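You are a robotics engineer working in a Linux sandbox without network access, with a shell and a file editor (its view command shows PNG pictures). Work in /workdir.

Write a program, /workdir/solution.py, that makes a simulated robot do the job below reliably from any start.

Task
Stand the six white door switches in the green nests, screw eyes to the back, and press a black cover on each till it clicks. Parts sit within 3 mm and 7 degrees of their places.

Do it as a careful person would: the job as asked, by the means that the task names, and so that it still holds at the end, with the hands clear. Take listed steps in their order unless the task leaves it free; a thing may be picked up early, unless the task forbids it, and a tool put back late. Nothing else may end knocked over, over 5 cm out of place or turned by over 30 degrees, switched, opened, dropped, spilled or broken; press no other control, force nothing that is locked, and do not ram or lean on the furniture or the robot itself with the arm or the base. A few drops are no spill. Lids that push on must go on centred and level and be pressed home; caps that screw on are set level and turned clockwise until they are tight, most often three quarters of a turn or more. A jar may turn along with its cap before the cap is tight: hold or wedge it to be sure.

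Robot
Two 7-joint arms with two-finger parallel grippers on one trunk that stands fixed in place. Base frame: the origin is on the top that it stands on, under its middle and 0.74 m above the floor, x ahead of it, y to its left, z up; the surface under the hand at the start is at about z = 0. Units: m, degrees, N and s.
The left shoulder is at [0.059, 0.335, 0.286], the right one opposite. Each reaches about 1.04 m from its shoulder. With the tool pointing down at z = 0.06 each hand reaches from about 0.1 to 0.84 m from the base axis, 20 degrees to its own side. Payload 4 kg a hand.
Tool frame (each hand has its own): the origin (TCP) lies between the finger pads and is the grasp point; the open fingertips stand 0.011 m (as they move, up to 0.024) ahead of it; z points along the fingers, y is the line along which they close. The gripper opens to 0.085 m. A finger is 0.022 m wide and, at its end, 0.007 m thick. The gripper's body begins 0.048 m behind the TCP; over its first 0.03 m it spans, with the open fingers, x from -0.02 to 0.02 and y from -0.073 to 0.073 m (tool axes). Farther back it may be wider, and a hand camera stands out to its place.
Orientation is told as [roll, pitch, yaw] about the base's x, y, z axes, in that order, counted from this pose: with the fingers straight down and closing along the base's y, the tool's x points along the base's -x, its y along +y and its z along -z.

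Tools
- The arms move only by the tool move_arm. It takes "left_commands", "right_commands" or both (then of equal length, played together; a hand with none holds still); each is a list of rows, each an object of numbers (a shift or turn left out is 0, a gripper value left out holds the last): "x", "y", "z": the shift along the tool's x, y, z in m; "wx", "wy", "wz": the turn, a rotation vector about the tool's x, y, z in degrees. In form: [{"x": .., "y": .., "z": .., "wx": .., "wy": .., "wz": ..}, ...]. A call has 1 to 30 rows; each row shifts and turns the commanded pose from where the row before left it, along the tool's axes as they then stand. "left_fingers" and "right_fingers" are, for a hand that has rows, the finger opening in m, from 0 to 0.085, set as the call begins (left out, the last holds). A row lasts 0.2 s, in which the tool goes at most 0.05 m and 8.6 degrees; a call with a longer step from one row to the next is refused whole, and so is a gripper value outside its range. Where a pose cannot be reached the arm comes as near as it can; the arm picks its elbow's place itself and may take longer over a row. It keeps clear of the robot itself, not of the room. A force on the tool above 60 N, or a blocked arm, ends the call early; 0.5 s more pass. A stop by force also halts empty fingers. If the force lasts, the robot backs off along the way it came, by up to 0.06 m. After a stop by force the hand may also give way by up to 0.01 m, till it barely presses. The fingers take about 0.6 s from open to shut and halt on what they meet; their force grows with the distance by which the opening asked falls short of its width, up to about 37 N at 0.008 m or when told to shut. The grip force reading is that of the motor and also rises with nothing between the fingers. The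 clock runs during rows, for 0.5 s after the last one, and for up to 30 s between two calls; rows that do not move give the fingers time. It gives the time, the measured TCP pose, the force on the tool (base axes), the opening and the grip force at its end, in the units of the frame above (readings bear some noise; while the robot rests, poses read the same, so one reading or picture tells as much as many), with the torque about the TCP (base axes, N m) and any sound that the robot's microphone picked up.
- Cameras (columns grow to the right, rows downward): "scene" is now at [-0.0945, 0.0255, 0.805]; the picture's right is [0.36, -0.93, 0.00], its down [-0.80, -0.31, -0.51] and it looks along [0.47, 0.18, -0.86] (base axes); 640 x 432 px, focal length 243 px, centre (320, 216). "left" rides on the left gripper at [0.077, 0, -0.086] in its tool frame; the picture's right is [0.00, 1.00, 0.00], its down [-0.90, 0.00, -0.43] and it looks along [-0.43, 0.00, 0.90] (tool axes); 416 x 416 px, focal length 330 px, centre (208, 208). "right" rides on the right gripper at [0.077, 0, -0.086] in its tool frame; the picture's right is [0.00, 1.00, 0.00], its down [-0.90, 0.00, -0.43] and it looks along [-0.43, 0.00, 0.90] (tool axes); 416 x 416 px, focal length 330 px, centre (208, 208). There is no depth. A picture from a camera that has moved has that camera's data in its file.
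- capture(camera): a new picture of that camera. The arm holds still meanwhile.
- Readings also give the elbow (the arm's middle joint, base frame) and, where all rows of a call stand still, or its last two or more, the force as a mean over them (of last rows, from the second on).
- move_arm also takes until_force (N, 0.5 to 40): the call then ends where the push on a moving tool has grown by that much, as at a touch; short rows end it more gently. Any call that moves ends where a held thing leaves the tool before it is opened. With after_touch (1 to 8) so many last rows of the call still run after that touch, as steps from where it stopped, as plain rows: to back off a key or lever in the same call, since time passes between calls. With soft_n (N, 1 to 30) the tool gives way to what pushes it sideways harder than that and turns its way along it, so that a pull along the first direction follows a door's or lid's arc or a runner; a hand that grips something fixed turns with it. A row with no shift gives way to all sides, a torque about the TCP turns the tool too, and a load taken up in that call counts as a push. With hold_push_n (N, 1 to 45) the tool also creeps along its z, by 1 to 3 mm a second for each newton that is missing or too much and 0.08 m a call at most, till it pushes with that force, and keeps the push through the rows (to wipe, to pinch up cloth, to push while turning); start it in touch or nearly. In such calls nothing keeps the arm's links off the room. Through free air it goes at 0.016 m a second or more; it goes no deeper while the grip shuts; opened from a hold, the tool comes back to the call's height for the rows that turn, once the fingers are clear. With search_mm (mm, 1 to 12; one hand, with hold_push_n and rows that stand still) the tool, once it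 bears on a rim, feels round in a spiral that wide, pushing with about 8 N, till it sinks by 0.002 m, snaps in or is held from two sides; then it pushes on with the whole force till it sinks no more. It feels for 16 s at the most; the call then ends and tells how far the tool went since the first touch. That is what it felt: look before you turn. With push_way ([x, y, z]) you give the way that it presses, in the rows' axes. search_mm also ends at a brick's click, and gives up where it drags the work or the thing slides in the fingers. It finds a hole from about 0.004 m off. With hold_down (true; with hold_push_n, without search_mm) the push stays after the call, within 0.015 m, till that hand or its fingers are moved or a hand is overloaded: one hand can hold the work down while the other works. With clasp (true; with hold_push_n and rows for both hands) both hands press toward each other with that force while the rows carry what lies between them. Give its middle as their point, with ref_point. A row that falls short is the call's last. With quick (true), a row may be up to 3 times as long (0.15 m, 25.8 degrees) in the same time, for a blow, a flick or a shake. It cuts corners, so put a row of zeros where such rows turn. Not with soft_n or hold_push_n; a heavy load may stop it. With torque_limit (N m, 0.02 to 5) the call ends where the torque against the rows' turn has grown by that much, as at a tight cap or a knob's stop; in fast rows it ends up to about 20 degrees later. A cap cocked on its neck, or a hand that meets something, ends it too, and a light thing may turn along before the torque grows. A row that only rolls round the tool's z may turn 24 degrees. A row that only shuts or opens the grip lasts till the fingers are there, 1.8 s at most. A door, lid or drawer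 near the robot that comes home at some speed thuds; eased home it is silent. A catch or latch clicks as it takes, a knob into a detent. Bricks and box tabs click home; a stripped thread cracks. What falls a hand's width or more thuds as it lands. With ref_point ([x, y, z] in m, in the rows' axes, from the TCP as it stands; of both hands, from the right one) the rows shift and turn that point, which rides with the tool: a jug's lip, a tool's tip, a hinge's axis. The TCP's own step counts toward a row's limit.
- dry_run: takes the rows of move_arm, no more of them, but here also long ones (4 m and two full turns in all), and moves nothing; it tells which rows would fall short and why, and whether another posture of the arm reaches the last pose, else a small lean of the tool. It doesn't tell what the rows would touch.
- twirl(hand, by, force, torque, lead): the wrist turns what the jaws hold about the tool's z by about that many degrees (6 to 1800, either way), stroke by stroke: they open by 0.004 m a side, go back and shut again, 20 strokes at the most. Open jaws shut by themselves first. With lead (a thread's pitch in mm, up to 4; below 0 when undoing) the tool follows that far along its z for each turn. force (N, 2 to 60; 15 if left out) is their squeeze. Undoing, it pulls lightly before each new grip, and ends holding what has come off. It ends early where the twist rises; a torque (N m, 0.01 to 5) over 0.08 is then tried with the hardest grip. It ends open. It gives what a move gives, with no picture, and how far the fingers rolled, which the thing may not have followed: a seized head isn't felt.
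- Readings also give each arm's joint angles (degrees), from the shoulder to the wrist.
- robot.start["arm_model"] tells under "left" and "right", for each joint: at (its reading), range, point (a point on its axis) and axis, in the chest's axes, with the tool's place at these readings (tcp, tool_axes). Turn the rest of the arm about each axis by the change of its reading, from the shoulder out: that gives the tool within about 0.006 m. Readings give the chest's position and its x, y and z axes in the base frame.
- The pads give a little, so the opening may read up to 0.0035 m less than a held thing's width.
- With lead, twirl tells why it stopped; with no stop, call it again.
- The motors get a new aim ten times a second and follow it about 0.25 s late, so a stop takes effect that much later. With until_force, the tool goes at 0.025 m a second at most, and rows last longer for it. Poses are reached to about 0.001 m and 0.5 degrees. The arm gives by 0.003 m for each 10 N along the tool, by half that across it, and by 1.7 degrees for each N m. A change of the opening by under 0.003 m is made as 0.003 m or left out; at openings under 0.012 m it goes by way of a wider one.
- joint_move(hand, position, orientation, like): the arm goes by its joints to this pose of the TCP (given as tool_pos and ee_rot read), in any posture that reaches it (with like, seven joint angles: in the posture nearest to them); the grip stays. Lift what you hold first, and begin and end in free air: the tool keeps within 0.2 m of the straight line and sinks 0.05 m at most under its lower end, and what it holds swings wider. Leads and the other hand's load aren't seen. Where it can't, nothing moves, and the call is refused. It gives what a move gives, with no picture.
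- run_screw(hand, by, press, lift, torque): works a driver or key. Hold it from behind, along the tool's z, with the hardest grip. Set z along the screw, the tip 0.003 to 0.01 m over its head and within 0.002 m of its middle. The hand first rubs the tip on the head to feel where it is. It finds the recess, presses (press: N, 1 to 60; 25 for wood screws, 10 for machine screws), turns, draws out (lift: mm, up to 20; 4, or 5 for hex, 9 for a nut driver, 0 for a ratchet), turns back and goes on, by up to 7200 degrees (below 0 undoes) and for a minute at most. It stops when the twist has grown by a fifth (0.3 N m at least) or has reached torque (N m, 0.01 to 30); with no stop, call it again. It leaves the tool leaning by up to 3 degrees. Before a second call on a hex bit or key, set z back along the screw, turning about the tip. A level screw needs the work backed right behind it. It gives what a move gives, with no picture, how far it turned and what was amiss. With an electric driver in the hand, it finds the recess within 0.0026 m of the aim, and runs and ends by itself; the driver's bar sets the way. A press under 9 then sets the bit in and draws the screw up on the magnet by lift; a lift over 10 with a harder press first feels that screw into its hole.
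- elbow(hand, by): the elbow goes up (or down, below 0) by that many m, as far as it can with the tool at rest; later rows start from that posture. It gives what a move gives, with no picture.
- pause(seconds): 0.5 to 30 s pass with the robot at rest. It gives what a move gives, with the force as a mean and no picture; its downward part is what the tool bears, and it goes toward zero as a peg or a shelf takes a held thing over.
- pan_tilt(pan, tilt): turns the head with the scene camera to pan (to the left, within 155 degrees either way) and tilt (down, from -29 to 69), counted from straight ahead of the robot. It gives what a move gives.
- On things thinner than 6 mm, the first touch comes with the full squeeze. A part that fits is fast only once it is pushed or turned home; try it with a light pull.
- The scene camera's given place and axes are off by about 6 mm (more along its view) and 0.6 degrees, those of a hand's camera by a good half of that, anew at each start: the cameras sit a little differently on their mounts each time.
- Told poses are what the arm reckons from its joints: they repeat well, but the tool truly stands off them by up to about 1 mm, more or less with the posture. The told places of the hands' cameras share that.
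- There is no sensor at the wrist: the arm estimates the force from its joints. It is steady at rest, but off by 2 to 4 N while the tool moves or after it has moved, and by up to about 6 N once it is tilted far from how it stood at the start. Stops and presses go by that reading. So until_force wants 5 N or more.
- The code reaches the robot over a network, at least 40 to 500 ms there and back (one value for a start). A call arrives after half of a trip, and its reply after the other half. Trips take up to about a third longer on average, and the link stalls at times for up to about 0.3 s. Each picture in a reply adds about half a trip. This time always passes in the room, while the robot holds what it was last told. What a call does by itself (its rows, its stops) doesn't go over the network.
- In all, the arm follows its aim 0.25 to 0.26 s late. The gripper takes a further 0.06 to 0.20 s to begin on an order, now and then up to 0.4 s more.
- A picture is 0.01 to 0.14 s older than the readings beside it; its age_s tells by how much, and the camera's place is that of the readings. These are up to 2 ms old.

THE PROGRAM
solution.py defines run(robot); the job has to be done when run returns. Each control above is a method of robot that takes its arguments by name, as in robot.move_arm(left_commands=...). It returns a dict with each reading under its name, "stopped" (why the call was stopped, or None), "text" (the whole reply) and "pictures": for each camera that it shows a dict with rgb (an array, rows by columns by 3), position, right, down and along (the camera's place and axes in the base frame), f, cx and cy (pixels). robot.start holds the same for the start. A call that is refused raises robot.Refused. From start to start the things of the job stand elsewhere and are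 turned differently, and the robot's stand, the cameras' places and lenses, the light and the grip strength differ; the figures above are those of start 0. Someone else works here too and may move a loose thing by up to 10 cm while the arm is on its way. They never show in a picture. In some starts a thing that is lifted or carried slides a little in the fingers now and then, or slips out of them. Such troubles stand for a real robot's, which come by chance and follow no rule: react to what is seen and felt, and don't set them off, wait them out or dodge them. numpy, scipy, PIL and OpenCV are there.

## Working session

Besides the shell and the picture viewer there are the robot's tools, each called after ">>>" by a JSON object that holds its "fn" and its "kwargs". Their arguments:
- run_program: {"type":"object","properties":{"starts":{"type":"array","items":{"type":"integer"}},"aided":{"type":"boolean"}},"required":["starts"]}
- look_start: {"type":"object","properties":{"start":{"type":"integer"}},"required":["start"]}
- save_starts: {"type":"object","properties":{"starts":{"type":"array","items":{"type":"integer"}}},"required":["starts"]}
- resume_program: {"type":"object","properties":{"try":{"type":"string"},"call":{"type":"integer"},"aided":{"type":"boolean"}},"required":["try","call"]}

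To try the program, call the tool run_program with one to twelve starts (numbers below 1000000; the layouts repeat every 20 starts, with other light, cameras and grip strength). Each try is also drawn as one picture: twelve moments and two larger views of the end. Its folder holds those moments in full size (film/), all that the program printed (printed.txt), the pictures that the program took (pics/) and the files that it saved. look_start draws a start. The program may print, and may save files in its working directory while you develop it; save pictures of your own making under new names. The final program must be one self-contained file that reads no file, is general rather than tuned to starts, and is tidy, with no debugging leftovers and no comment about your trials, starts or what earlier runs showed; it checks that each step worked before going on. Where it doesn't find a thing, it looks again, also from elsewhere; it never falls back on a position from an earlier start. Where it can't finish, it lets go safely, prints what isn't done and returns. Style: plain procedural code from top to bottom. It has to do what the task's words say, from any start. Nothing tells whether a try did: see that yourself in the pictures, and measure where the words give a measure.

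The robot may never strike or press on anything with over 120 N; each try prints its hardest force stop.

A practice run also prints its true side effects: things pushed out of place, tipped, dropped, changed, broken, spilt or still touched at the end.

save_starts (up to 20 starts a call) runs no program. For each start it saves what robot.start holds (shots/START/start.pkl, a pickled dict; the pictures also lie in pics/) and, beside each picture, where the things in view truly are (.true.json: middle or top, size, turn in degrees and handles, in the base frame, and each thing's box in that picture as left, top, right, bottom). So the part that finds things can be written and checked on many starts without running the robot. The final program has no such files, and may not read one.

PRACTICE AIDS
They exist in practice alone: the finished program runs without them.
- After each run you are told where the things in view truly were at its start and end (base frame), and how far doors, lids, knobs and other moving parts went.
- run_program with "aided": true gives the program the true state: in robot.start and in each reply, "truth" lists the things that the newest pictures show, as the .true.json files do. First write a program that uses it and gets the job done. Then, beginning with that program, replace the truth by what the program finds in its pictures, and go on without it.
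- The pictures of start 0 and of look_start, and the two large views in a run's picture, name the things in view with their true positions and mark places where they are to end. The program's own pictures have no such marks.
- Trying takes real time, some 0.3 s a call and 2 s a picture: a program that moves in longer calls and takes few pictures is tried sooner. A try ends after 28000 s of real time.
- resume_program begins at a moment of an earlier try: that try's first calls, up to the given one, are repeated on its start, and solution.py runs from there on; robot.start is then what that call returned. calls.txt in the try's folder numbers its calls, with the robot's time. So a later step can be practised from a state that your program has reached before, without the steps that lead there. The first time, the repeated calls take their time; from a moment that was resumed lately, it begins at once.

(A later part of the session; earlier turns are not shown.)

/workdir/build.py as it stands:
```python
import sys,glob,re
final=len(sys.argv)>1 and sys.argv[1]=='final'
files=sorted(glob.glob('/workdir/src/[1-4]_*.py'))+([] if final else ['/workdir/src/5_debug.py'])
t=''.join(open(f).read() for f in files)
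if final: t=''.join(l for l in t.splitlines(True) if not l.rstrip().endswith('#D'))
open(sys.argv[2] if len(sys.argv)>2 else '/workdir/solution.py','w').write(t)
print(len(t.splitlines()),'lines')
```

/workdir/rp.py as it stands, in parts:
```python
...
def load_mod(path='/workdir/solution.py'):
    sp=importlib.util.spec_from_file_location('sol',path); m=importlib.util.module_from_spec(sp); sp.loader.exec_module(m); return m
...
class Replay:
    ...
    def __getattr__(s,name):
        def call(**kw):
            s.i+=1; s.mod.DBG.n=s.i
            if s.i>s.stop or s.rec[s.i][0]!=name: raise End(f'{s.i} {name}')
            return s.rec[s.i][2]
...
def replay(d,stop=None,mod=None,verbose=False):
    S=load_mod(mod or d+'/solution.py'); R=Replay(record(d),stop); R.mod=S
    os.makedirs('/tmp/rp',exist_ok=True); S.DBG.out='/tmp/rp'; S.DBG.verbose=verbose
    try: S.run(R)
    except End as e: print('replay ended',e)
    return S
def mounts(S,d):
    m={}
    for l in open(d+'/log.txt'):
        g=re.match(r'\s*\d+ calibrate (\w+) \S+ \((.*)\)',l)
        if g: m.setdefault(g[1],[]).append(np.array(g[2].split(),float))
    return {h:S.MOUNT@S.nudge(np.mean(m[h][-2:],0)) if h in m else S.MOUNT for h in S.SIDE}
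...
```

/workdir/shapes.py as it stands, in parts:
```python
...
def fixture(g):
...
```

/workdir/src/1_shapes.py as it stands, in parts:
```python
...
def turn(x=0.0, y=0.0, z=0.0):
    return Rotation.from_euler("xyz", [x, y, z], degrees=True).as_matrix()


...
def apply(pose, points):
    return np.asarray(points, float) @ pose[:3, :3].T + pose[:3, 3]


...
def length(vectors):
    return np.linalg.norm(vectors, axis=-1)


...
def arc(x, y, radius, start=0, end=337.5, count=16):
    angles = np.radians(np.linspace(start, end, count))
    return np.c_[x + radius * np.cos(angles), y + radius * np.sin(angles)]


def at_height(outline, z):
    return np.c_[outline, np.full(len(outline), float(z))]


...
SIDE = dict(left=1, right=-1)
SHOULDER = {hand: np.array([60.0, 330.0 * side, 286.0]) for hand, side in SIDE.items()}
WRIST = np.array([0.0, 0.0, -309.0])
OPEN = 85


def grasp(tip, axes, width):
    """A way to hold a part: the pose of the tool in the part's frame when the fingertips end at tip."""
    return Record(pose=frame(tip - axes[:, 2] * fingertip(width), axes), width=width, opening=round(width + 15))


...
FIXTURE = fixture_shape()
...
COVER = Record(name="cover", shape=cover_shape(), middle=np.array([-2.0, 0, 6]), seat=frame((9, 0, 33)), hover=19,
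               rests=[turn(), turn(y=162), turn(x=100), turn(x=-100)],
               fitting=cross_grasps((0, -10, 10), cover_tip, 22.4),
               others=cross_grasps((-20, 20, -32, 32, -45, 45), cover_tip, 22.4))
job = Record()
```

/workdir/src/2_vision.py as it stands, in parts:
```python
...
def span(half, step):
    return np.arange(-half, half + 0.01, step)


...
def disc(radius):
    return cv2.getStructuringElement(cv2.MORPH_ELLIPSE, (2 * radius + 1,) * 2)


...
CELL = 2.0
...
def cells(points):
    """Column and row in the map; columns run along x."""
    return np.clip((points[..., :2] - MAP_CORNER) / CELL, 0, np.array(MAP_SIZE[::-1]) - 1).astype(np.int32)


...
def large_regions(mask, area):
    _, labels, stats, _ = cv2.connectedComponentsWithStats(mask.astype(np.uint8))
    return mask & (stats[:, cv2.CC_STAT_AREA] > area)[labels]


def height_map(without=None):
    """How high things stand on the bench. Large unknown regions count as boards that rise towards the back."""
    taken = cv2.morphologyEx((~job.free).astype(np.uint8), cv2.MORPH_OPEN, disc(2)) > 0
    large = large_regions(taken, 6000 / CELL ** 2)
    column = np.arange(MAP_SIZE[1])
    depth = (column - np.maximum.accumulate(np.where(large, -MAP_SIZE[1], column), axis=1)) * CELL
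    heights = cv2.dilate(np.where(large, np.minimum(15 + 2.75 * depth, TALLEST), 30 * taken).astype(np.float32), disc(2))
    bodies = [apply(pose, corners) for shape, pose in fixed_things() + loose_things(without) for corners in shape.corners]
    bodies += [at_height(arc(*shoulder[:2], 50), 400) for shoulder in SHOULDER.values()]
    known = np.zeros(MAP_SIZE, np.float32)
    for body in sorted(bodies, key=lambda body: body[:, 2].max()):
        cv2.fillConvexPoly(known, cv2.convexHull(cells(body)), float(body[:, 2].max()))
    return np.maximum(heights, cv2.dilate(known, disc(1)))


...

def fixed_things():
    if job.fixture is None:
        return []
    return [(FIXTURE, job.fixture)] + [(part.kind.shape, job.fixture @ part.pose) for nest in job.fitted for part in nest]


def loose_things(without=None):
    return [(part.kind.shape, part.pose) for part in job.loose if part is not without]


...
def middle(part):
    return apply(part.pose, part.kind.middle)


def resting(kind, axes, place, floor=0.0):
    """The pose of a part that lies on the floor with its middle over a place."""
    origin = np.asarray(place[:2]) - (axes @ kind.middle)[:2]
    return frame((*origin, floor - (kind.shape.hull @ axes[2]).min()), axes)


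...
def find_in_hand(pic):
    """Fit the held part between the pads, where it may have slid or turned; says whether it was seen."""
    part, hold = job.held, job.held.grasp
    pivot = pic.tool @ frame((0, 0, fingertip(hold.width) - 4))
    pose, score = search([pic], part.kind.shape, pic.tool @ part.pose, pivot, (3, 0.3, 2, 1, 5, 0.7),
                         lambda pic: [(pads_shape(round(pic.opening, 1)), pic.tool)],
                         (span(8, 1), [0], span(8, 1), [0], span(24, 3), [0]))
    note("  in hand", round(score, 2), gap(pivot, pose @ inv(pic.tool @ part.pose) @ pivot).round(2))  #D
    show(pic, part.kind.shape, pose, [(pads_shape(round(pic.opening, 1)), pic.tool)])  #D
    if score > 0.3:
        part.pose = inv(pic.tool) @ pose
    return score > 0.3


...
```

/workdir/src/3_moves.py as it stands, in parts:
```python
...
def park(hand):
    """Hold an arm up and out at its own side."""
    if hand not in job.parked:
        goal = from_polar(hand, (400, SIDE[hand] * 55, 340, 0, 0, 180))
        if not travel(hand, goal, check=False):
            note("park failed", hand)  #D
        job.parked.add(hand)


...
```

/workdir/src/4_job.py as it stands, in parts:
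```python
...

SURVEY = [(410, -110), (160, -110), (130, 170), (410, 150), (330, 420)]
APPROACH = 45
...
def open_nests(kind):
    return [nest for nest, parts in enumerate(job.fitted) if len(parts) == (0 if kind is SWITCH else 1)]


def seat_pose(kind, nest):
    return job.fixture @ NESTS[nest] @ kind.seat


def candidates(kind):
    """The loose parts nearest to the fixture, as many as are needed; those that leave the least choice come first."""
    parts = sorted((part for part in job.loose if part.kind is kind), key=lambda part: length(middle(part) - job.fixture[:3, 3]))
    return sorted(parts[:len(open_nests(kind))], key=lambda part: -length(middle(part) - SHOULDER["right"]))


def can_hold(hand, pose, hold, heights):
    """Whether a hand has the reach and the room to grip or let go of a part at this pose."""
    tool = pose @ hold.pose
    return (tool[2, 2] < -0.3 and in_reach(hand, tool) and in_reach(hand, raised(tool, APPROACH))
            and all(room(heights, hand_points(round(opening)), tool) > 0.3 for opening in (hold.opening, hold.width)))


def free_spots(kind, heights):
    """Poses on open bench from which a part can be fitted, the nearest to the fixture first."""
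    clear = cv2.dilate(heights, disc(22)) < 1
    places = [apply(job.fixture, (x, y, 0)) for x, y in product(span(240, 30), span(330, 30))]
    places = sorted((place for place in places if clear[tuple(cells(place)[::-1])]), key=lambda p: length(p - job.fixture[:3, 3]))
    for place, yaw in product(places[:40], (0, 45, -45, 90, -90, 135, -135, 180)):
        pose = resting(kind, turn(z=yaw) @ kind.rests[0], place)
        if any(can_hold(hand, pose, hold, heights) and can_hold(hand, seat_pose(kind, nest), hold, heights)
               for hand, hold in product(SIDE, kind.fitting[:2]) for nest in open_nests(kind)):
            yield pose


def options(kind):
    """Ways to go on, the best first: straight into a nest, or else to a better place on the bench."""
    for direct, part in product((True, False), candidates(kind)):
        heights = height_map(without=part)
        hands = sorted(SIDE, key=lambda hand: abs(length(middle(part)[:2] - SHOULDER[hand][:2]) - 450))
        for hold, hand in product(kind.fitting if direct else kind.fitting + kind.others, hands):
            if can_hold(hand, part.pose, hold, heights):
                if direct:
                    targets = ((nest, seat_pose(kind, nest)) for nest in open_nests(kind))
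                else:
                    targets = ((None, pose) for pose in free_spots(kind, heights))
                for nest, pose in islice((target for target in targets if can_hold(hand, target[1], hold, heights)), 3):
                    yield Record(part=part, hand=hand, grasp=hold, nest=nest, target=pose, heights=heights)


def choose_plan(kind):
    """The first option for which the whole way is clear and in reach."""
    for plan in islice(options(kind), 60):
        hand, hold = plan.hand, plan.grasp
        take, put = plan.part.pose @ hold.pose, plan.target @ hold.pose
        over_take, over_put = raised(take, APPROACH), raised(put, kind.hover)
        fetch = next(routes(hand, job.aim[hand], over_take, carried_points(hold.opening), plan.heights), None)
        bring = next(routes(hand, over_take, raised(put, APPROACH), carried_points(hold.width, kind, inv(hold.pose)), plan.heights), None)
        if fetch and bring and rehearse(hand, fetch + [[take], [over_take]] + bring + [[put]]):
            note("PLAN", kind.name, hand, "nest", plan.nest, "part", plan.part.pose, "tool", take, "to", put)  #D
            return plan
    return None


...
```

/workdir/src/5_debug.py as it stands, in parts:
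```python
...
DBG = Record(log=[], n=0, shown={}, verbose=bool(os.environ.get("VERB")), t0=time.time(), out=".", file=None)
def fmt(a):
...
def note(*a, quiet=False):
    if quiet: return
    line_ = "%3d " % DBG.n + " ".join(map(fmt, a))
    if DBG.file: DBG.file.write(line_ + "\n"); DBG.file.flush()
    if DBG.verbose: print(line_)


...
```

View /workdir/runs/006_start2/film.png

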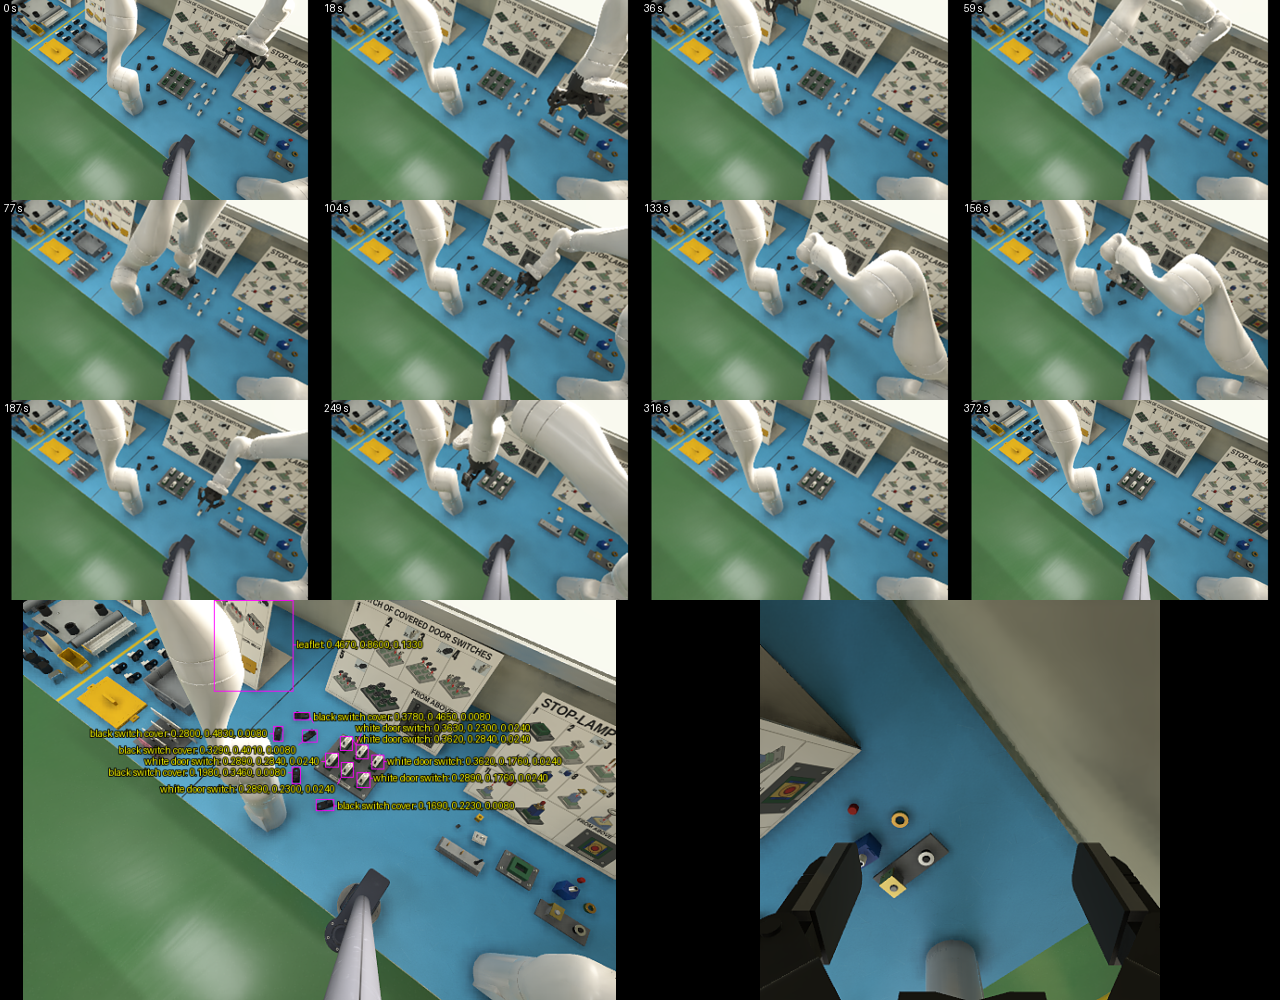

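```bash
cd /workdir; python3 - <<'E'
def sub(p,*pairs):
    t=open(p).read()
    for a,b in pairs:
        assert t.count(a)==1,(p,a,t.count(a))
        t=t.replace(a,b)
    open(p,'w').write(t)
sub('src/2_vision.py',
('def height_map(without=None):','def height_map(without=()):'),
('fixed_things() + loose_things(without) for','fixed_things(without) + loose_things(without) for'),
('''def fixed_things():
    if job.fixture is None:
        return []
    return [(FIXTURE, job.fixture)] + [(part.kind.shape, job.fixture @ part.pose) for nest in job.fitted for part in nest]


def loose_things(without=None):
    return [(part.kind.shape, part.pose) for part in job.loose if part is not without]
''','''def except_for(parts, without):
    return [part for part in parts if not any(part is other for other in without)]


def fixed_things(without=()):
    if job.fixture is None:
        return []
    return [(FIXTURE, job.fixture)] + [(part.kind.shape, job.fixture @ part.pose) for part in except_for(sum(job.fitted, []), without)]


def loose_things(without=()):
    return [(part.kind.shape, part.pose) for part in except_for(job.loose, without)]
'''),
('(3, 0.3, 2, 1, 5, 0.7)','(3, 0.3, 2, 0.5, 5, 0.5)'))
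sub('src/3_moves.py',
('(400, SIDE[hand] * 55, 340, 0, 0, 180)','(380, PARKING[hand], 340, 0, 0, 180)'),
('Hold an arm up and out at its own side.','Hold an arm up at its own side. There is a wall on the right, so that arm points straight ahead.'))
sub('src/1_shapes.py',('OPEN = 85\n','PARKING = dict(left=40, right=0)\nOPEN = 85\n'))
t=open('src/4_job.py').read()
a=t.index('def free_spots'); b=t.index('def choose_plan')
t=t[:a]+'''def free_spots(kind, heights, ways):
    """Poses on open bench from which a part can be fitted in one of these ways, the nearest to the fixture first."""
    clear = cv2.dilate(heights, disc(22)) < 1
    places = [apply(job.fixture, (x, y, 0)) for x, y in product(span(240, 30), span(330, 30))]
    places = sorted((place for place in places if clear[tuple(cells(place)[::-1])]), key=lambda p: length(p - job.fixture[:3, 3]))
    poses = (resting(kind, turn(z=yaw) @ kind.rests[0], place) for place, yaw in product(places[:60:2], range(0, 360, 45)))
    return [pose for pose in poses if any(can_hold(hand, pose, hold, heights) for hand, hold in ways)]


def options(kind):
    """Ways to go on, the best first: straight into a nest, or else to a better place on the bench."""
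    around_seats = height_map(without=[parts[0] for parts in job.fitted if parts and kind is COVER])

    def seats(hand, hold):
        return [(nest, seat_pose(kind, nest)) for nest in open_nests(kind) if can_hold(hand, seat_pose(kind, nest), hold, around_seats)]

    for direct, part in product((True, False), candidates(kind)):
        heights = height_map(without=[part])
        hands = sorted(SIDE, key=lambda hand: abs(length(middle(part)[:2] - SHOULDER[hand][:2]) - 450) + 150 * (hand in job.parked))
        if not direct:
            spots = free_spots(kind, heights, [(hand, hold) for hand, hold in product(SIDE, kind.fitting[:2]) if seats(hand, hold)])
        for hold, hand in product(kind.fitting if direct else kind.fitting + kind.others, hands):
            if can_hold(hand, part.pose, hold, heights):
                targets = seats(hand, hold) if direct else ((None, pose) for pose in spots if can_hold(hand, pose, hold, heights))
                for nest, pose in islice(targets, 3):
                    yield Record(part=part, hand=hand, grasp=hold, nest=nest, target=pose, heights=heights)


'''+t[b:]
t=t.replace('height_map(without=part)','height_map(without=[part])').replace('SURVEY = [(410, -110), (160, -110), (130, 170), (410, 150), (330, 420)]','SURVEY = [(330, 420), (410, 150), (130, 170), (160, -110), (410, -110)]')
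open('src/4_job.py','w').write(t)
sub('src/5_debug.py',('''line_ = "%3d " % DBG.n''','''line_ = "%3d %4d/%3d " % (DBG.n, time.time() - DBG.t0, time.process_time())'''))
sub('rp.py',(r"r'\s*\d+ calibrate",r"r'.* calibrate"))
open('sub.py','w').write('''def sub(p,*pairs):
    p='/workdir/'+p; t=open(p).read()
    for a,b in pairs:
        assert t.count(a)==1,(p,a,t.count(a))
        t=t.replace(a,b)
    open(p,'w').write(t)
def between(p,a,b,new):
    p='/workdir/'+p; t=open(p).read(); i=t.index(a); j=t.index(b,i+1) if b else len(t)
    open(p,'w').write(t[:i]+new+t[j:])
''')
E
python3 build.py; cat > t_plan.py <<'E'
from rp import *
import time
d=sys.argv[1]; O=replay(d,int(sys.argv[2])); S=load_mod(); S.DBG.verbose=True
def conv(p): p.kind=getattr(S,p.kind.name.upper()); return p
vars(S.job).update(vars(O.job)); [conv(p) for p in S.job.loose+sum(S.job.fitted,[])]
t=time.time(); seen=set()
for o in S.options(S.COVER):
    k=(id(o.part),o.nest is None)
    if k not in seen: seen.add(k); print(round(time.time()-t,1),o.hand,o.nest,S.fmt(o.part.pose),S.fmt(o.part.pose@o.grasp.pose),S.fmt(o.target))
print(time.time()-t)
E
sed -i 's/if s.i>s.stop or/if s.i>s.stop or/' rp.py; timeout 500 python3 t_plan.py runs/006_start2 146
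```

```text
1155 lines
replay ended 147 capture
0.1 left 1 <378.0 465.0 -0.1|0.4 -0.0 -55.8> <376.1 467.4 25.8|179.6 0.0 124.2> <362.4 230.0 33.2|-0.0 -0.0 0.1>
0.2 left 0 <279.7 483.2 0.1|-0.0 -0.1 28.9> <277.0 481.7 25.9|180.0 -0.1 28.9> <362.4 284.0 33.1|-0.0 -0.0 0.1>
0.2 left 1 <329.0 401.0 -0.1|0.2 0.1 167.2> <332.0 400.4 25.8|179.8 -0.1 -12.8> <362.4 230.0 33.2|-0.0 -0.0 0.1>
0.2 right 0 <197.3 345.7 -0.1|-0.1 0.1 36.2> <194.9 344.0 25.8|179.9 0.1 36.2> <362.4 284.0 33.1|-0.0 -0.0 0.1>
0.3 right 0 <168.8 222.7 -0.0|-0.1 -0.0 144.6> <171.2 220.9 25.8|-179.9 0.0 -35.4> <362.4 284.0 33.1|-0.0 -0.0 0.1>
0.5 left None <378.0 465.0 -0.1|0.4 -0.0 -55.8> <376.1 467.4 25.8|179.6 0.0 124.2> <348.6 79.9 0.0|0.0 0.0 0.0>
0.8 left None <279.7 483.2 0.1|-0.0 -0.1 28.9> <277.0 481.7 25.9|180.0 -0.1 28.9> <348.6 79.9 0.0|0.0 0.0 0.0>
1.1 left None <329.0 401.0 -0.1|0.2 0.1 167.2> <332.0 400.4 25.8|179.8 -0.1 -12.8> <317.7 381.3 0.0|0.0 0.0 45.0>
1.3 right None <197.3 345.7 -0.1|-0.1 0.1 36.2> <194.9 344.0 25.8|179.9 0.1 36.2> <197.8 291.1 0.0|0.0 0.0 45.0>
1.6 right None <168.8 222.7 -0.0|-0.1 -0.0 144.6> <171.2 220.9 25.8|-179.9 0.0 -35.4> <198.5 229.7 0.0|0.0 0.0 0.0>
1.5957329273223877
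```

```bash
cd /workdir; python3 - <<'E'
from sub import *
sub('src/2_vision.py',
('''    large = large_regions(taken, 6000 / CELL ** 2)
''','''    bench = np.flatnonzero(job.free.sum(0) > 100)
    if len(bench):
        taken[:, :bench[0] + 5] = False  # open air before the bench's front edge
    large = large_regions(taken, 6000 / CELL ** 2)
'''),
('for shoulder in SHOULDER.values()]','for shoulder in SHOULDER.values()] + [at_height(arc(0, 0, 40), 800)]'))
sub('src/4_job.py',('SURVEY = [(330, 420), ','SURVEY = [(120, 520), (380, 430), '))
E
python3 build.py
```

```text
1158 lines
```

>>> {"fn": "run_program", "kwargs": {"starts": [2,3,4,5,6,7]}}

```text
start 2: the program ran to its end; ended at 500 s after 360 calls; force stops 0; side effects: none; picture: runs/007_start2/film.png
truly, at the start (base frame, m): white door switch middle [0.242, 0.089, 0.008], turned 13.0 degrees; white door switch middle [0.242, 0.024, 0.008], turned 1.0 degrees; white door switch middle [0.322, 0.087, 0.008], turned -20.0 degrees; white door switch middle [0.322, 0.024, 0.008], turned -4.0 degrees; white door switch middle [0.402, 0.087, 0.008], turned -20.0 degrees; white door switch middle [0.402, 0.024, 0.008], turned 7.0 degrees; black switch cover middle [0.169, 0.223, 0.008], turned 145.0 degrees; black switch cover middle [0.378, 0.465, 0.008], turned -55.0 degrees; black switch cover middle [0.198, 0.346, 0.008], turned 37.0 degrees; black switch cover middle [0.329, 0.401, 0.008], turned 167.0 degrees; black switch cover middle [0.28, 0.483, 0.008], turned 29.0 degrees; sixth switch plunger middle [0.406, 0.025, 0.031], slid to 0.0 (shut 0.0, open 0.008); fourth switch plunger middle [0.326, 0.024, 0.031], slid to 0.0 (shut 0.0, open 0.008); fifth switch plunger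 middle [0.405, 0.086, 0.031], slid to 0.0 (shut 0.0, open 0.008); third switch plunger middle [0.325, 0.086, 0.031], slid to 0.0 (shut 0.0, open 0.008); steel spring middle [0.333, -0.105, 0.007], turned -90.0 degrees
truly, at the end (base frame, m): white door switch middle [0.363, 0.34, 0.013], turned -113.0 degrees; white door switch middle [0.431, 0.265, 0.014], turned -174.0 degrees; white door switch middle [0.332, 0.283, 0.032], turned 40.0 degrees; white door switch middle [0.376, 0.248, 0.025], turned -174.0 degrees; white door switch middle [0.362, 0.284, 0.024], turned -1.0 degrees; white door switch middle [0.472, 0.251, 0.023], turned -15.0 degrees; black switch cover middle [0.169, 0.223, 0.008], turned 145.0 degrees; black switch cover middle [0.378, 0.465, 0.008], turned -55.0 degrees; black switch cover middle [0.198, 0.346, 0.008], turned 37.0 degrees; black switch cover middle [0.329, 0.401, 0.008], turned 167.0 degrees; black switch cover middle [0.28, 0.483, 0.008], turned 29.0 degrees; leaflet middle [0.537, -0.28, 0.133], turned -90.0 degrees; white terminal base middle [0.333, -0.165, 0.014], turned -82.0 degrees; black plunger middle [0.263, -0.183, 0.035], turned -90.0 degrees; yellow slider middle [0.388, -0.14, 0.008], turned -100.0 degrees; leaflet middle [0.467, 0.86, 0.133], turned -90.0 degrees
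truly, parts that move: sixth switch plunger slides from 0 (shut) to 8 (open) mm: 0 at the start, 0 to 0 on the way, 0 at the end; fourth switch plunger slides from 0 (shut) to 8 (open) mm: 0 at the start, 0 to 0.1 on the way, 0.1 at the end; fifth switch plunger slides from 0 (shut) to 8 (open) mm: 0 at the start, 0 to 8.1 on the way, 0 at the end; third switch plunger slides from 0 (shut) to 8 (open) mm: 0 at the start, 0 to 0.4 on the way, -0 at the end; second cover tip slides from 0 (shut) to 4 (open) mm: 0 at the start, 0 to 0 on the way, 0 at the end; third cover tip slides from 0 (shut) to 4 (open) mm: 0 at the start, 0 to 0 on the way, 0 at the end; fourth cover tip slides from 0 (shut) to 4 (open) mm: 0 at the start, 0 to 0 on the way, 0 at the end; sixth cover tip slides from 0 (shut) to 4 (open) mm: 0 at the start, 0 to 0 on the way, 0 at the end
0 of 6 switches stand in their nests, and 0 of 6 covers are pressed on.

start 3: the program ran to its end; ended at 385 s after 301 calls; force stops 0; side effects: none; picture: runs/007_start3/film.png
truly, at the start (base frame, m): white door switch middle [0.192, -0.061, 0.008], turned 13.0 degrees; white door switch middle [0.192, -0.126, 0.008], turned 1.0 degrees; white door switch middle [0.272, -0.063, 0.008], turned -20.0 degrees; white door switch middle [0.272, -0.126, 0.008], turned -4.0 degrees; white door switch middle [0.352, -0.063, 0.008], turned -20.0 degrees; white door switch middle [0.352, -0.126, 0.008], turned 7.0 degrees; black switch cover middle [0.223, 0.21, 0.008], turned -23.0 degrees; black switch cover middle [0.237, 0.304, 0.008], turned 2.0 degrees; black switch cover middle [0.331, 0.258, 0.008], turned -168.0 degrees; black switch cover middle [0.055, 0.196, 0.008], turned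 -137.0 degrees; black switch cover middle [0.327, 0.318, 0.008], turned -94.0 degrees; black switch cover middle [0.172, 0.294, 0.008], turned 90.0 degrees; fifth switch plunger middle [0.355, -0.064, 0.031], slid to 0.0 (shut 0.0, open 0.008); sixth switch plunger middle [0.356, -0.125, 0.031], slid to 0.0 (shut 0.0, open 0.008); third switch plunger middle [0.275, -0.064, 0.031], slid to 0.0 (shut 0.0, open 0.008); fourth switch plunger middle [0.276, -0.126, 0.031], slid to 0.0 (shut 0.0, open 0.008)
truly, at the end (base frame, m): white door switch middle [0.239, 0.134, 0.024], turned 0.0 degrees; white door switch middle [0.313, 0.026, 0.024], turned 0.0 degrees; white door switch middle [0.238, 0.08, 0.024], turned 0.0 degrees; white door switch middle [0.313, 0.135, 0.024], turned 0.0 degrees; white door switch middle [0.313, 0.08, 0.024], turned 0.0 degrees; black switch cover middle [0.238, 0.08, 0.041], turned 0.0 degrees; black switch cover middle [0.313, 0.081, 0.041], turned 0.0 degrees; black switch cover middle [0.313, 0.026, 0.041], turned 0.0 degrees; black switch cover middle [0.239, 0.026, 0.041], turned 0.0 degrees; black switch cover middle [0.313, 0.135, 0.041], turned 0.0 degrees; black switch cover middle [0.239, 0.134, 0.041], turned 0.0 degrees; leaflet middle [0.487, -0.43, 0.133], turned -90.0 degrees; leaflet middle [0.417, 0.71, 0.133], turned -90.0 degrees; yellow slider middle [0.338, -0.29, 0.008], turned -100.0 degrees; white terminal base middle [0.283, -0.315, 0.014], turned -82.0 degrees; steel spring middle [0.283, -0.255, 0.007], turned -90.0 degrees
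truly, parts that move: fifth switch plunger slides from 0 (shut) to 8 (open) mm: 0 at the start, 0 to 0 on the way, 0 at the end; sixth switch plunger slides from 0 (shut) to 8 (open) mm: 0 at the start, 0 to 0 on the way, 0 at the end; third switch plunger slides from 0 (shut) to 8 (open) mm: 0 at the start, 0 to 0 on the way, 0 at the end; fourth switch plunger slides from 0 (shut) to 8 (open) mm: 0 at the start, 0 to 0 on the way, 0 at the end; fifth cover tip slides from 0 (shut) to 4 (open) mm: 0 at the start, 0 to 0 on the way, 0 at the end; third cover tip slides from 0 (shut) to 4 (open) mm: 0 at the start, 0 to 0 on the way, 0 at the end; second cover tip slides from 0 (shut) to 4 (open) mm: 0 at the start, 0 to 0 on the way, 0 at the end; fourth cover tip slides from 0 (shut) to 4 (open) mm: 0 at the start, 0 to 0 on the way, 0 at the end
6 of 6 switches stand in their nests, and 6 of 6 covers are pressed on.

start 4: the program ran to its end; ended at 513 s after 338 calls; force stops 0; side effects: none; picture: runs/007_start4/film.png
truly, at the start (base frame, m): white door switch middle [0.242, 0.089, 0.008], turned 13.0 degrees; white door switch middle [0.242, 0.024, 0.008], turned 1.0 degrees; white door switch middle [0.322, 0.087, 0.008], turned -20.0 degrees; white door switch middle [0.322, 0.024, 0.008], turned -4.0 degrees; white door switch middle [0.402, 0.087, 0.008], turned -20.0 degrees; white door switch middle [0.402, 0.024, 0.008], turned 7.0 degrees; black switch cover middle [0.191, 0.154, 0.008], turned 144.0 degrees; black switch cover middle [0.214, 0.238, 0.008], turned -45.0 degrees; black switch cover middle [0.266, 0.458, 0.008], turned 35.0 degrees; black switch cover middle [0.336, 0.354, 0.008], turned -23.0 degrees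; black switch cover middle [0.141, 0.221, 0.008], turned -118.0 degrees; sixth switch plunger middle [0.406, 0.025, 0.031], slid to 0.0 (shut 0.0, open 0.008); fourth switch plunger middle [0.326, 0.024, 0.031], slid to 0.0 (shut 0.0, open 0.008); fifth switch plunger middle [0.405, 0.086, 0.031], slid to 0.0 (shut 0.0, open 0.008); third switch plunger middle [0.325, 0.086, 0.031], slid to 0.0 (shut 0.0, open 0.008); steel spring middle [0.333, -0.105, 0.007], turned -90.0 degrees
truly, at the end (base frame, m): white door switch middle [0.32, 0.236, 0.018], turned -78.0 degrees; white door switch middle [0.331, 0.283, 0.032], turned -2.0 degrees; white door switch middle [0.376, 0.372, 0.008], turned 23.0 degrees; white door switch middle [0.44, 0.287, 0.008], turned -120.0 degrees; white door switch middle [0.363, 0.284, 0.024], turned 0.0 degrees; white door switch middle [0.419, 0.266, 0.008], turned 116.0 degrees; black switch cover middle [0.191, 0.154, 0.008], turned 144.0 degrees; black switch cover middle [0.214, 0.238, 0.008], turned -45.0 degrees; black switch cover middle [0.266, 0.458, 0.008], turned 35.0 degrees; black switch cover middle [0.336, 0.354, 0.008], turned -22.0 degrees; black switch cover middle [0.141, 0.221, 0.008], turned -118.0 degrees; leaflet middle [0.537, -0.28, 0.133], turned -90.0 degrees; white terminal base middle [0.333, -0.165, 0.014], turned -82.0 degrees; black plunger middle [0.263, -0.183, 0.035], turned -90.0 degrees; yellow slider middle [0.388, -0.14, 0.008], turned -100.0 degrees; leaflet middle [0.466, 0.86, 0.133], turned -90.0 degrees
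truly, parts that move: sixth switch plunger slides from 0 (shut) to 8 (open) mm: 0 at the start, 0 to 0 on the way, 0 at the end; fourth switch plunger slides from 0 (shut) to 8 (open) mm: 0 at the start, 0 to 0 on the way, 0 at the end; fifth switch plunger slides from 0 (shut) to 8 (open) mm: 0 at the start, 0 to 8 on the way, 0.1 at the end; third switch plunger slides from 0 (shut) to 8 (open) mm: 0 at the start, 0 to 0 on the way, 0 at the end; third cover tip slides from 0 (shut) to 4 (open) mm: 0 at the start, 0 to 0 on the way, 0 at the end; fourth cover tip slides from 0 (shut) to 4 (open) mm: 0 at the start, 0 to 0 on the way, 0 at the end; sixth cover tip slides from 0 (shut) to 4 (open) mm: 0 at the start, 0 to 0 on the way, 0 at the end; first cover tip slides from 0 (shut) to 4 (open) mm: 0 at the start, 0 to 0 on the way, 0 at the end
0 of 6 switches stand in their nests, and 0 of 6 covers are pressed on.

start 5: the program ran to its end; ended at 410 s after 319 calls; force stops 0; side effects: none; picture: runs/007_start5/film.png
truly, at the start (base frame, m): white door switch middle [0.242, -0.011, 0.008], turned 13.0 degrees; white door switch middle [0.242, -0.076, 0.008], turned 1.0 degrees; white door switch middle [0.322, -0.013, 0.008], turned -20.0 degrees; white door switch middle [0.322, -0.076, 0.008], turned -4.0 degrees; white door switch middle [0.402, -0.013, 0.008], turned -20.0 degrees; white door switch middle [0.402, -0.076, 0.008], turned 7.0 degrees; black switch cover middle [0.286, 0.333, 0.008], turned 71.0 degrees; black switch cover middle [0.163, 0.014, 0.008], turned 44.0 degrees; black switch cover middle [0.152, 0.34, 0.008], turned -144.0 degrees; black switch cover middle [0.15, 0.09, 0.008], turned -92.0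 degrees; black switch cover middle [0.394, 0.336, 0.008], turned 123.0 degrees; fifth switch plunger middle [0.405, -0.014, 0.031], slid to 0.0 (shut 0.0, open 0.008); third switch plunger middle [0.325, -0.014, 0.031], slid to 0.0 (shut 0.0, open 0.008); sixth switch plunger middle [0.406, -0.075, 0.031], slid to 0.0 (shut 0.0, open 0.008); fourth switch plunger middle [0.326, -0.076, 0.031], slid to 0.0 (shut 0.0, open 0.008); leaflet middle [0.571, 0.16, 0.133], turned -88.0 degrees
truly, at the end (base frame, m): white door switch middle [0.289, 0.131, 0.024], turned 0.0 degrees; white door switch middle [0.289, 0.185, 0.024], turned 0.0 degrees; black switch cover middle [0.363, 0.129, 0.041], turned -1.0 degrees; black switch cover middle [0.289, 0.185, 0.041], turned 0.0 degrees; black switch cover middle [0.289, 0.131, 0.041], turned 0.0 degrees; black switch cover middle [0.289, 0.076, 0.041], turned 0.0 degrees; black switch cover middle [0.363, 0.077, 0.041], turned 0.0 degrees; black switch cover middle [0.363, 0.184, 0.041], turned 0.0 degrees; leaflet middle [0.537, -0.38, 0.133], turned -90.0 degrees; leaflet middle [0.467, 0.76, 0.133], turned -90.0 degrees; red push seal middle [0.234, 0.592, 0.018], turned -90.0 degrees; yellow slider middle [0.388, -0.24, 0.008], turned -100.0 degrees; white terminal base middle [0.333, -0.265, 0.014], turned -82.0 degrees; black plunger middle [0.263, -0.283, 0.035], turned -90.0 degrees; red push seal middle [0.186, 0.592, 0.018], turned -90.0 degrees; steel spring middle [0.333, -0.205, 0.007], turned -90.0 degrees
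truly, parts that move: fifth switch plunger slides from 0 (shut) to 8 (open) mm: 0 at the start, 0 to 7.3 on the way, 0 at the end; third switch plunger slides from 0 (shut) to 8 (open) mm: 0 at the start, 0 to 0 on the way, 0 at the end; sixth switch plunger slides from 0 (shut) to 8 (open) mm: 0 at the start, 0 to 0 on the way, 0 at the end; fourth switch plunger slides from 0 (shut) to 8 (open) mm: 0 at the start, 0 to 0 on the way, 0 at the end; sixth cover tip slides from 0 (shut) to 4 (open) mm: 0 at the start, 0 to 0 on the way, 0 at the end; first cover tip slides from 0 (shut) to 4 (open) mm: 0 at the start, 0 to 0 on the way, 0 at the end; fifth cover tip slides from 0 (shut) to 4 (open) mm: 0 at the start, 0 to 0 on the way, 0 at the end; second cover tip slides from 0 (shut) to 4 (open) mm: 0 at the start, 0 to 0 on the way, 0 at the end
6 of 6 switches stand in their nests, and 6 of 6 covers are pressed on.

start 6: the program ran to its end; ended at 757 s after 443 calls; force stops 0; side effects: none; picture: runs/007_start6/film.png
truly, at the start (base frame, m): white door switch middle [0.242, 0.039, 0.008], turned 13.0 degrees; white door switch middle [0.242, -0.026, 0.008], turned 1.0 degrees; white door switch middle [0.322, 0.037, 0.008], turned -20.0 degrees; white door switch middle [0.322, -0.026, 0.008], turned -4.0 degrees; white door switch middle [0.402, 0.037, 0.008], turned -20.0 degrees; white door switch middle [0.402, -0.026, 0.008], turned 7.0 degrees; black switch cover middle [0.146, 0.114, 0.008], turned -179.0 degrees; black switch cover middle [0.226, 0.304, 0.008], turned -145.0 degrees; black switch cover middle [0.145, 0.242, 0.008], turned 156.0 degrees; black switch cover middle [0.462, 0.435, 0.008], turned -33.0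 degrees; black switch cover middle [0.39, 0.421, 0.008], turned -39.0 degrees; black switch cover middle [0.155, 0.355, 0.008], turned 57.0 degrees; fifth switch plunger middle [0.405, 0.036, 0.031], slid to 0.0 (shut 0.0, open 0.008); third switch plunger middle [0.325, 0.036, 0.031], slid to 0.0 (shut 0.0, open 0.008); sixth switch plunger middle [0.406, -0.025, 0.031], slid to 0.0 (shut 0.0, open 0.008); fourth switch plunger middle [0.326, -0.026, 0.031], slid to 0.0 (shut 0.0, open 0.008)
truly, at the end (base frame, m): white door switch middle [0.301, 0.293, 0.008], turned 28.0 degrees; white door switch middle [0.315, 0.276, 0.014], turned -178.0 degrees; white door switch middle [0.365, 0.233, 0.03], turned 4.0 degrees; white door switch middle [0.366, 0.213, 0.027], turned 156.0 degrees; white door switch middle [0.363, 0.18, 0.024], turned 0.0 degrees; white door switch middle [0.363, 0.126, 0.024], turned 0.0 degrees; black switch cover middle [0.363, 0.179, 0.044], turned -2.0 degrees; black switch cover middle [0.226, 0.304, 0.008], turned -145.0 degrees; black switch cover middle [0.366, 0.179, 0.056], turned 1.0 degrees; black switch cover middle [0.462, 0.435, 0.008], turned -33.0 degrees; black switch cover middle [0.39, 0.421, 0.008], turned -39.0 degrees; black switch cover middle [0.155, 0.355, 0.008], turned 57.0 degrees; leaflet middle [0.537, -0.33, 0.133], turned -90.0 degrees; white terminal base middle [0.333, -0.215, 0.014], turned -82.0 degrees; yellow slider middle [0.388, -0.19, 0.008], turned -100.0 degrees; leaflet middle [0.467, 0.81, 0.133], turned -90.0 degrees
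truly, parts that move: fifth switch plunger slides from 0 (shut) to 8 (open) mm: 0 at the start, 0 to 7.7 on the way, 0 at the end; third switch plunger slides from 0 (shut) to 8 (open) mm: 0 at the start, 0 to 8 on the way, 0 at the end; sixth switch plunger slides from 0 (shut) to 8 (open) mm: 0 at the start, 0 to 0 on the way, 0 at the end; fourth switch plunger slides from 0 (shut) to 8 (open) mm: 0 at the start, 0 to 1 on the way, 0.1 at the end; fifth cover tip slides from 0 (shut) to 4 (open) mm: 0 at the start, 0 to 0 on the way, 0 at the end; fourth cover tip slides from 0 (shut) to 4 (open) mm: 0 at the start, 0 to 0 on the way, 0 at the end; first cover tip slides from 0 (shut) to 4 (open) mm: 0 at the start, 0 to 0 on the way, 0 at the end; third cover tip slides from 0 (shut) to 4 (open) mm: 0 at the start, 0 to 0 on the way, 0 at the end
2 of 6 switches stand in their nests, and 0 of 6 covers are pressed on.

start 7: the program ran to its end; ended at 579 s after 360 calls; force stops 3, the hardest at 87 N; side effects: none; picture: runs/007_start7/film.png
truly, at the start (base frame, m): white door switch middle [0.192, -0.061, 0.008], turned 13.0 degrees; white door switch middle [0.192, -0.126, 0.008], turned 1.0 degrees; white door switch middle [0.272, -0.063, 0.008], turned -20.0 degrees; white door switch middle [0.272, -0.126, 0.008], turned -4.0 degrees; white door switch middle [0.352, -0.063, 0.008], turned -20.0 degrees; white door switch middle [0.352, -0.126, 0.008], turned 7.0 degrees; black switch cover middle [0.28, 0.205, 0.008], turned 105.0 degrees; black switch cover middle [0.173, 0.174, 0.008], turned -109.0 degrees; black switch cover middle [-0.001, 0.218, 0.008], turned 144.0 degrees; black switch cover middle [0.13,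 0.091, 0.008], turned -106.0 degrees; black switch cover middle [0.293, 0.326, 0.008], turned 122.0 degrees; black switch cover middle [0.109, 0.188, 0.008], turned 177.0 degrees; leaflet middle [0.541, 0.142, 0.133], turned -78.0 degrees; sixth switch plunger middle [0.356, -0.125, 0.031], slid to 0.0 (shut 0.0, open 0.008); fifth switch plunger middle [0.355, -0.064, 0.031], slid to 0.0 (shut 0.0, open 0.008); yellow slider middle [0.338, -0.29, 0.008], turned -100.0 degrees
truly, at the end (base frame, m): white door switch middle [0.239, 0.079, 0.024], turned -3.0 degrees; white door switch middle [0.3, 0.053, 0.033], turned 40.0 degrees; white door switch middle [0.313, 0.026, 0.024], turned 0.0 degrees; white door switch middle [0.264, 0.056, 0.023], turned 117.0 degrees; white door switch middle [0.313, 0.134, 0.024], turned 0.0 degrees; white door switch middle [0.313, 0.08, 0.024], turned -1.0 degrees; black switch cover middle [0.313, 0.134, 0.041], turned 0.0 degrees; black switch cover middle [0.173, 0.174, 0.008], turned -109.0 degrees; black switch cover middle [-0.001, 0.218, 0.008], turned 144.0 degrees; black switch cover middle [0.313, 0.08, 0.041], turned 0.0 degrees; black switch cover middle [0.293, 0.326, 0.008], turned 122.0 degrees; black switch cover middle [0.109, 0.188, 0.008], turned 177.0 degrees; leaflet middle [0.487, -0.43, 0.133], turned -90.0 degrees; leaflet middle [0.416, 0.71, 0.133], turned -90.0 degrees; yellow slider middle [0.338, -0.29, 0.008], turned -100.0 degrees; white terminal base middle [0.283, -0.315, 0.014], turned -82.0 degrees
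truly, parts that move: sixth switch plunger slides from 0 (shut) to 8 (open) mm: 0 at the start, 0 to 0 on the way, 0 at the end; fifth switch plunger slides from 0 (shut) to 8 (open) mm: 0 at the start, 0 to 0 on the way, 0 at the end; fifth cover tip slides from 0 (shut) to 4 (open) mm: 0 at the start, 0 to 0 on the way, 0 at the end; first cover tip slides from 0 (shut) to 4 (open) mm: 0 at the start, 0 to 0 on the way, 0 at the end; second cover tip slides from 0 (shut) to 4 (open) mm: 0 at the start, 0 to 0 on the way, 0 at the end; sixth cover tip slides from 0 (shut) to 4 (open) mm: 0 at the start, 0 to 0 on the way, 0 at the end; fourth cover tip slides from 0 (shut) to 4 (open) mm: 0 at the start, 0 to 0 on the way, 0 at the end; first switch plunger slides from 0 (shut) to 8 (open) mm: 0 at the start, 0 to 8 on the way, 0 at the end
3 of 6 switches stand in their nests, and 2 of 6 covers are pressed on.
```

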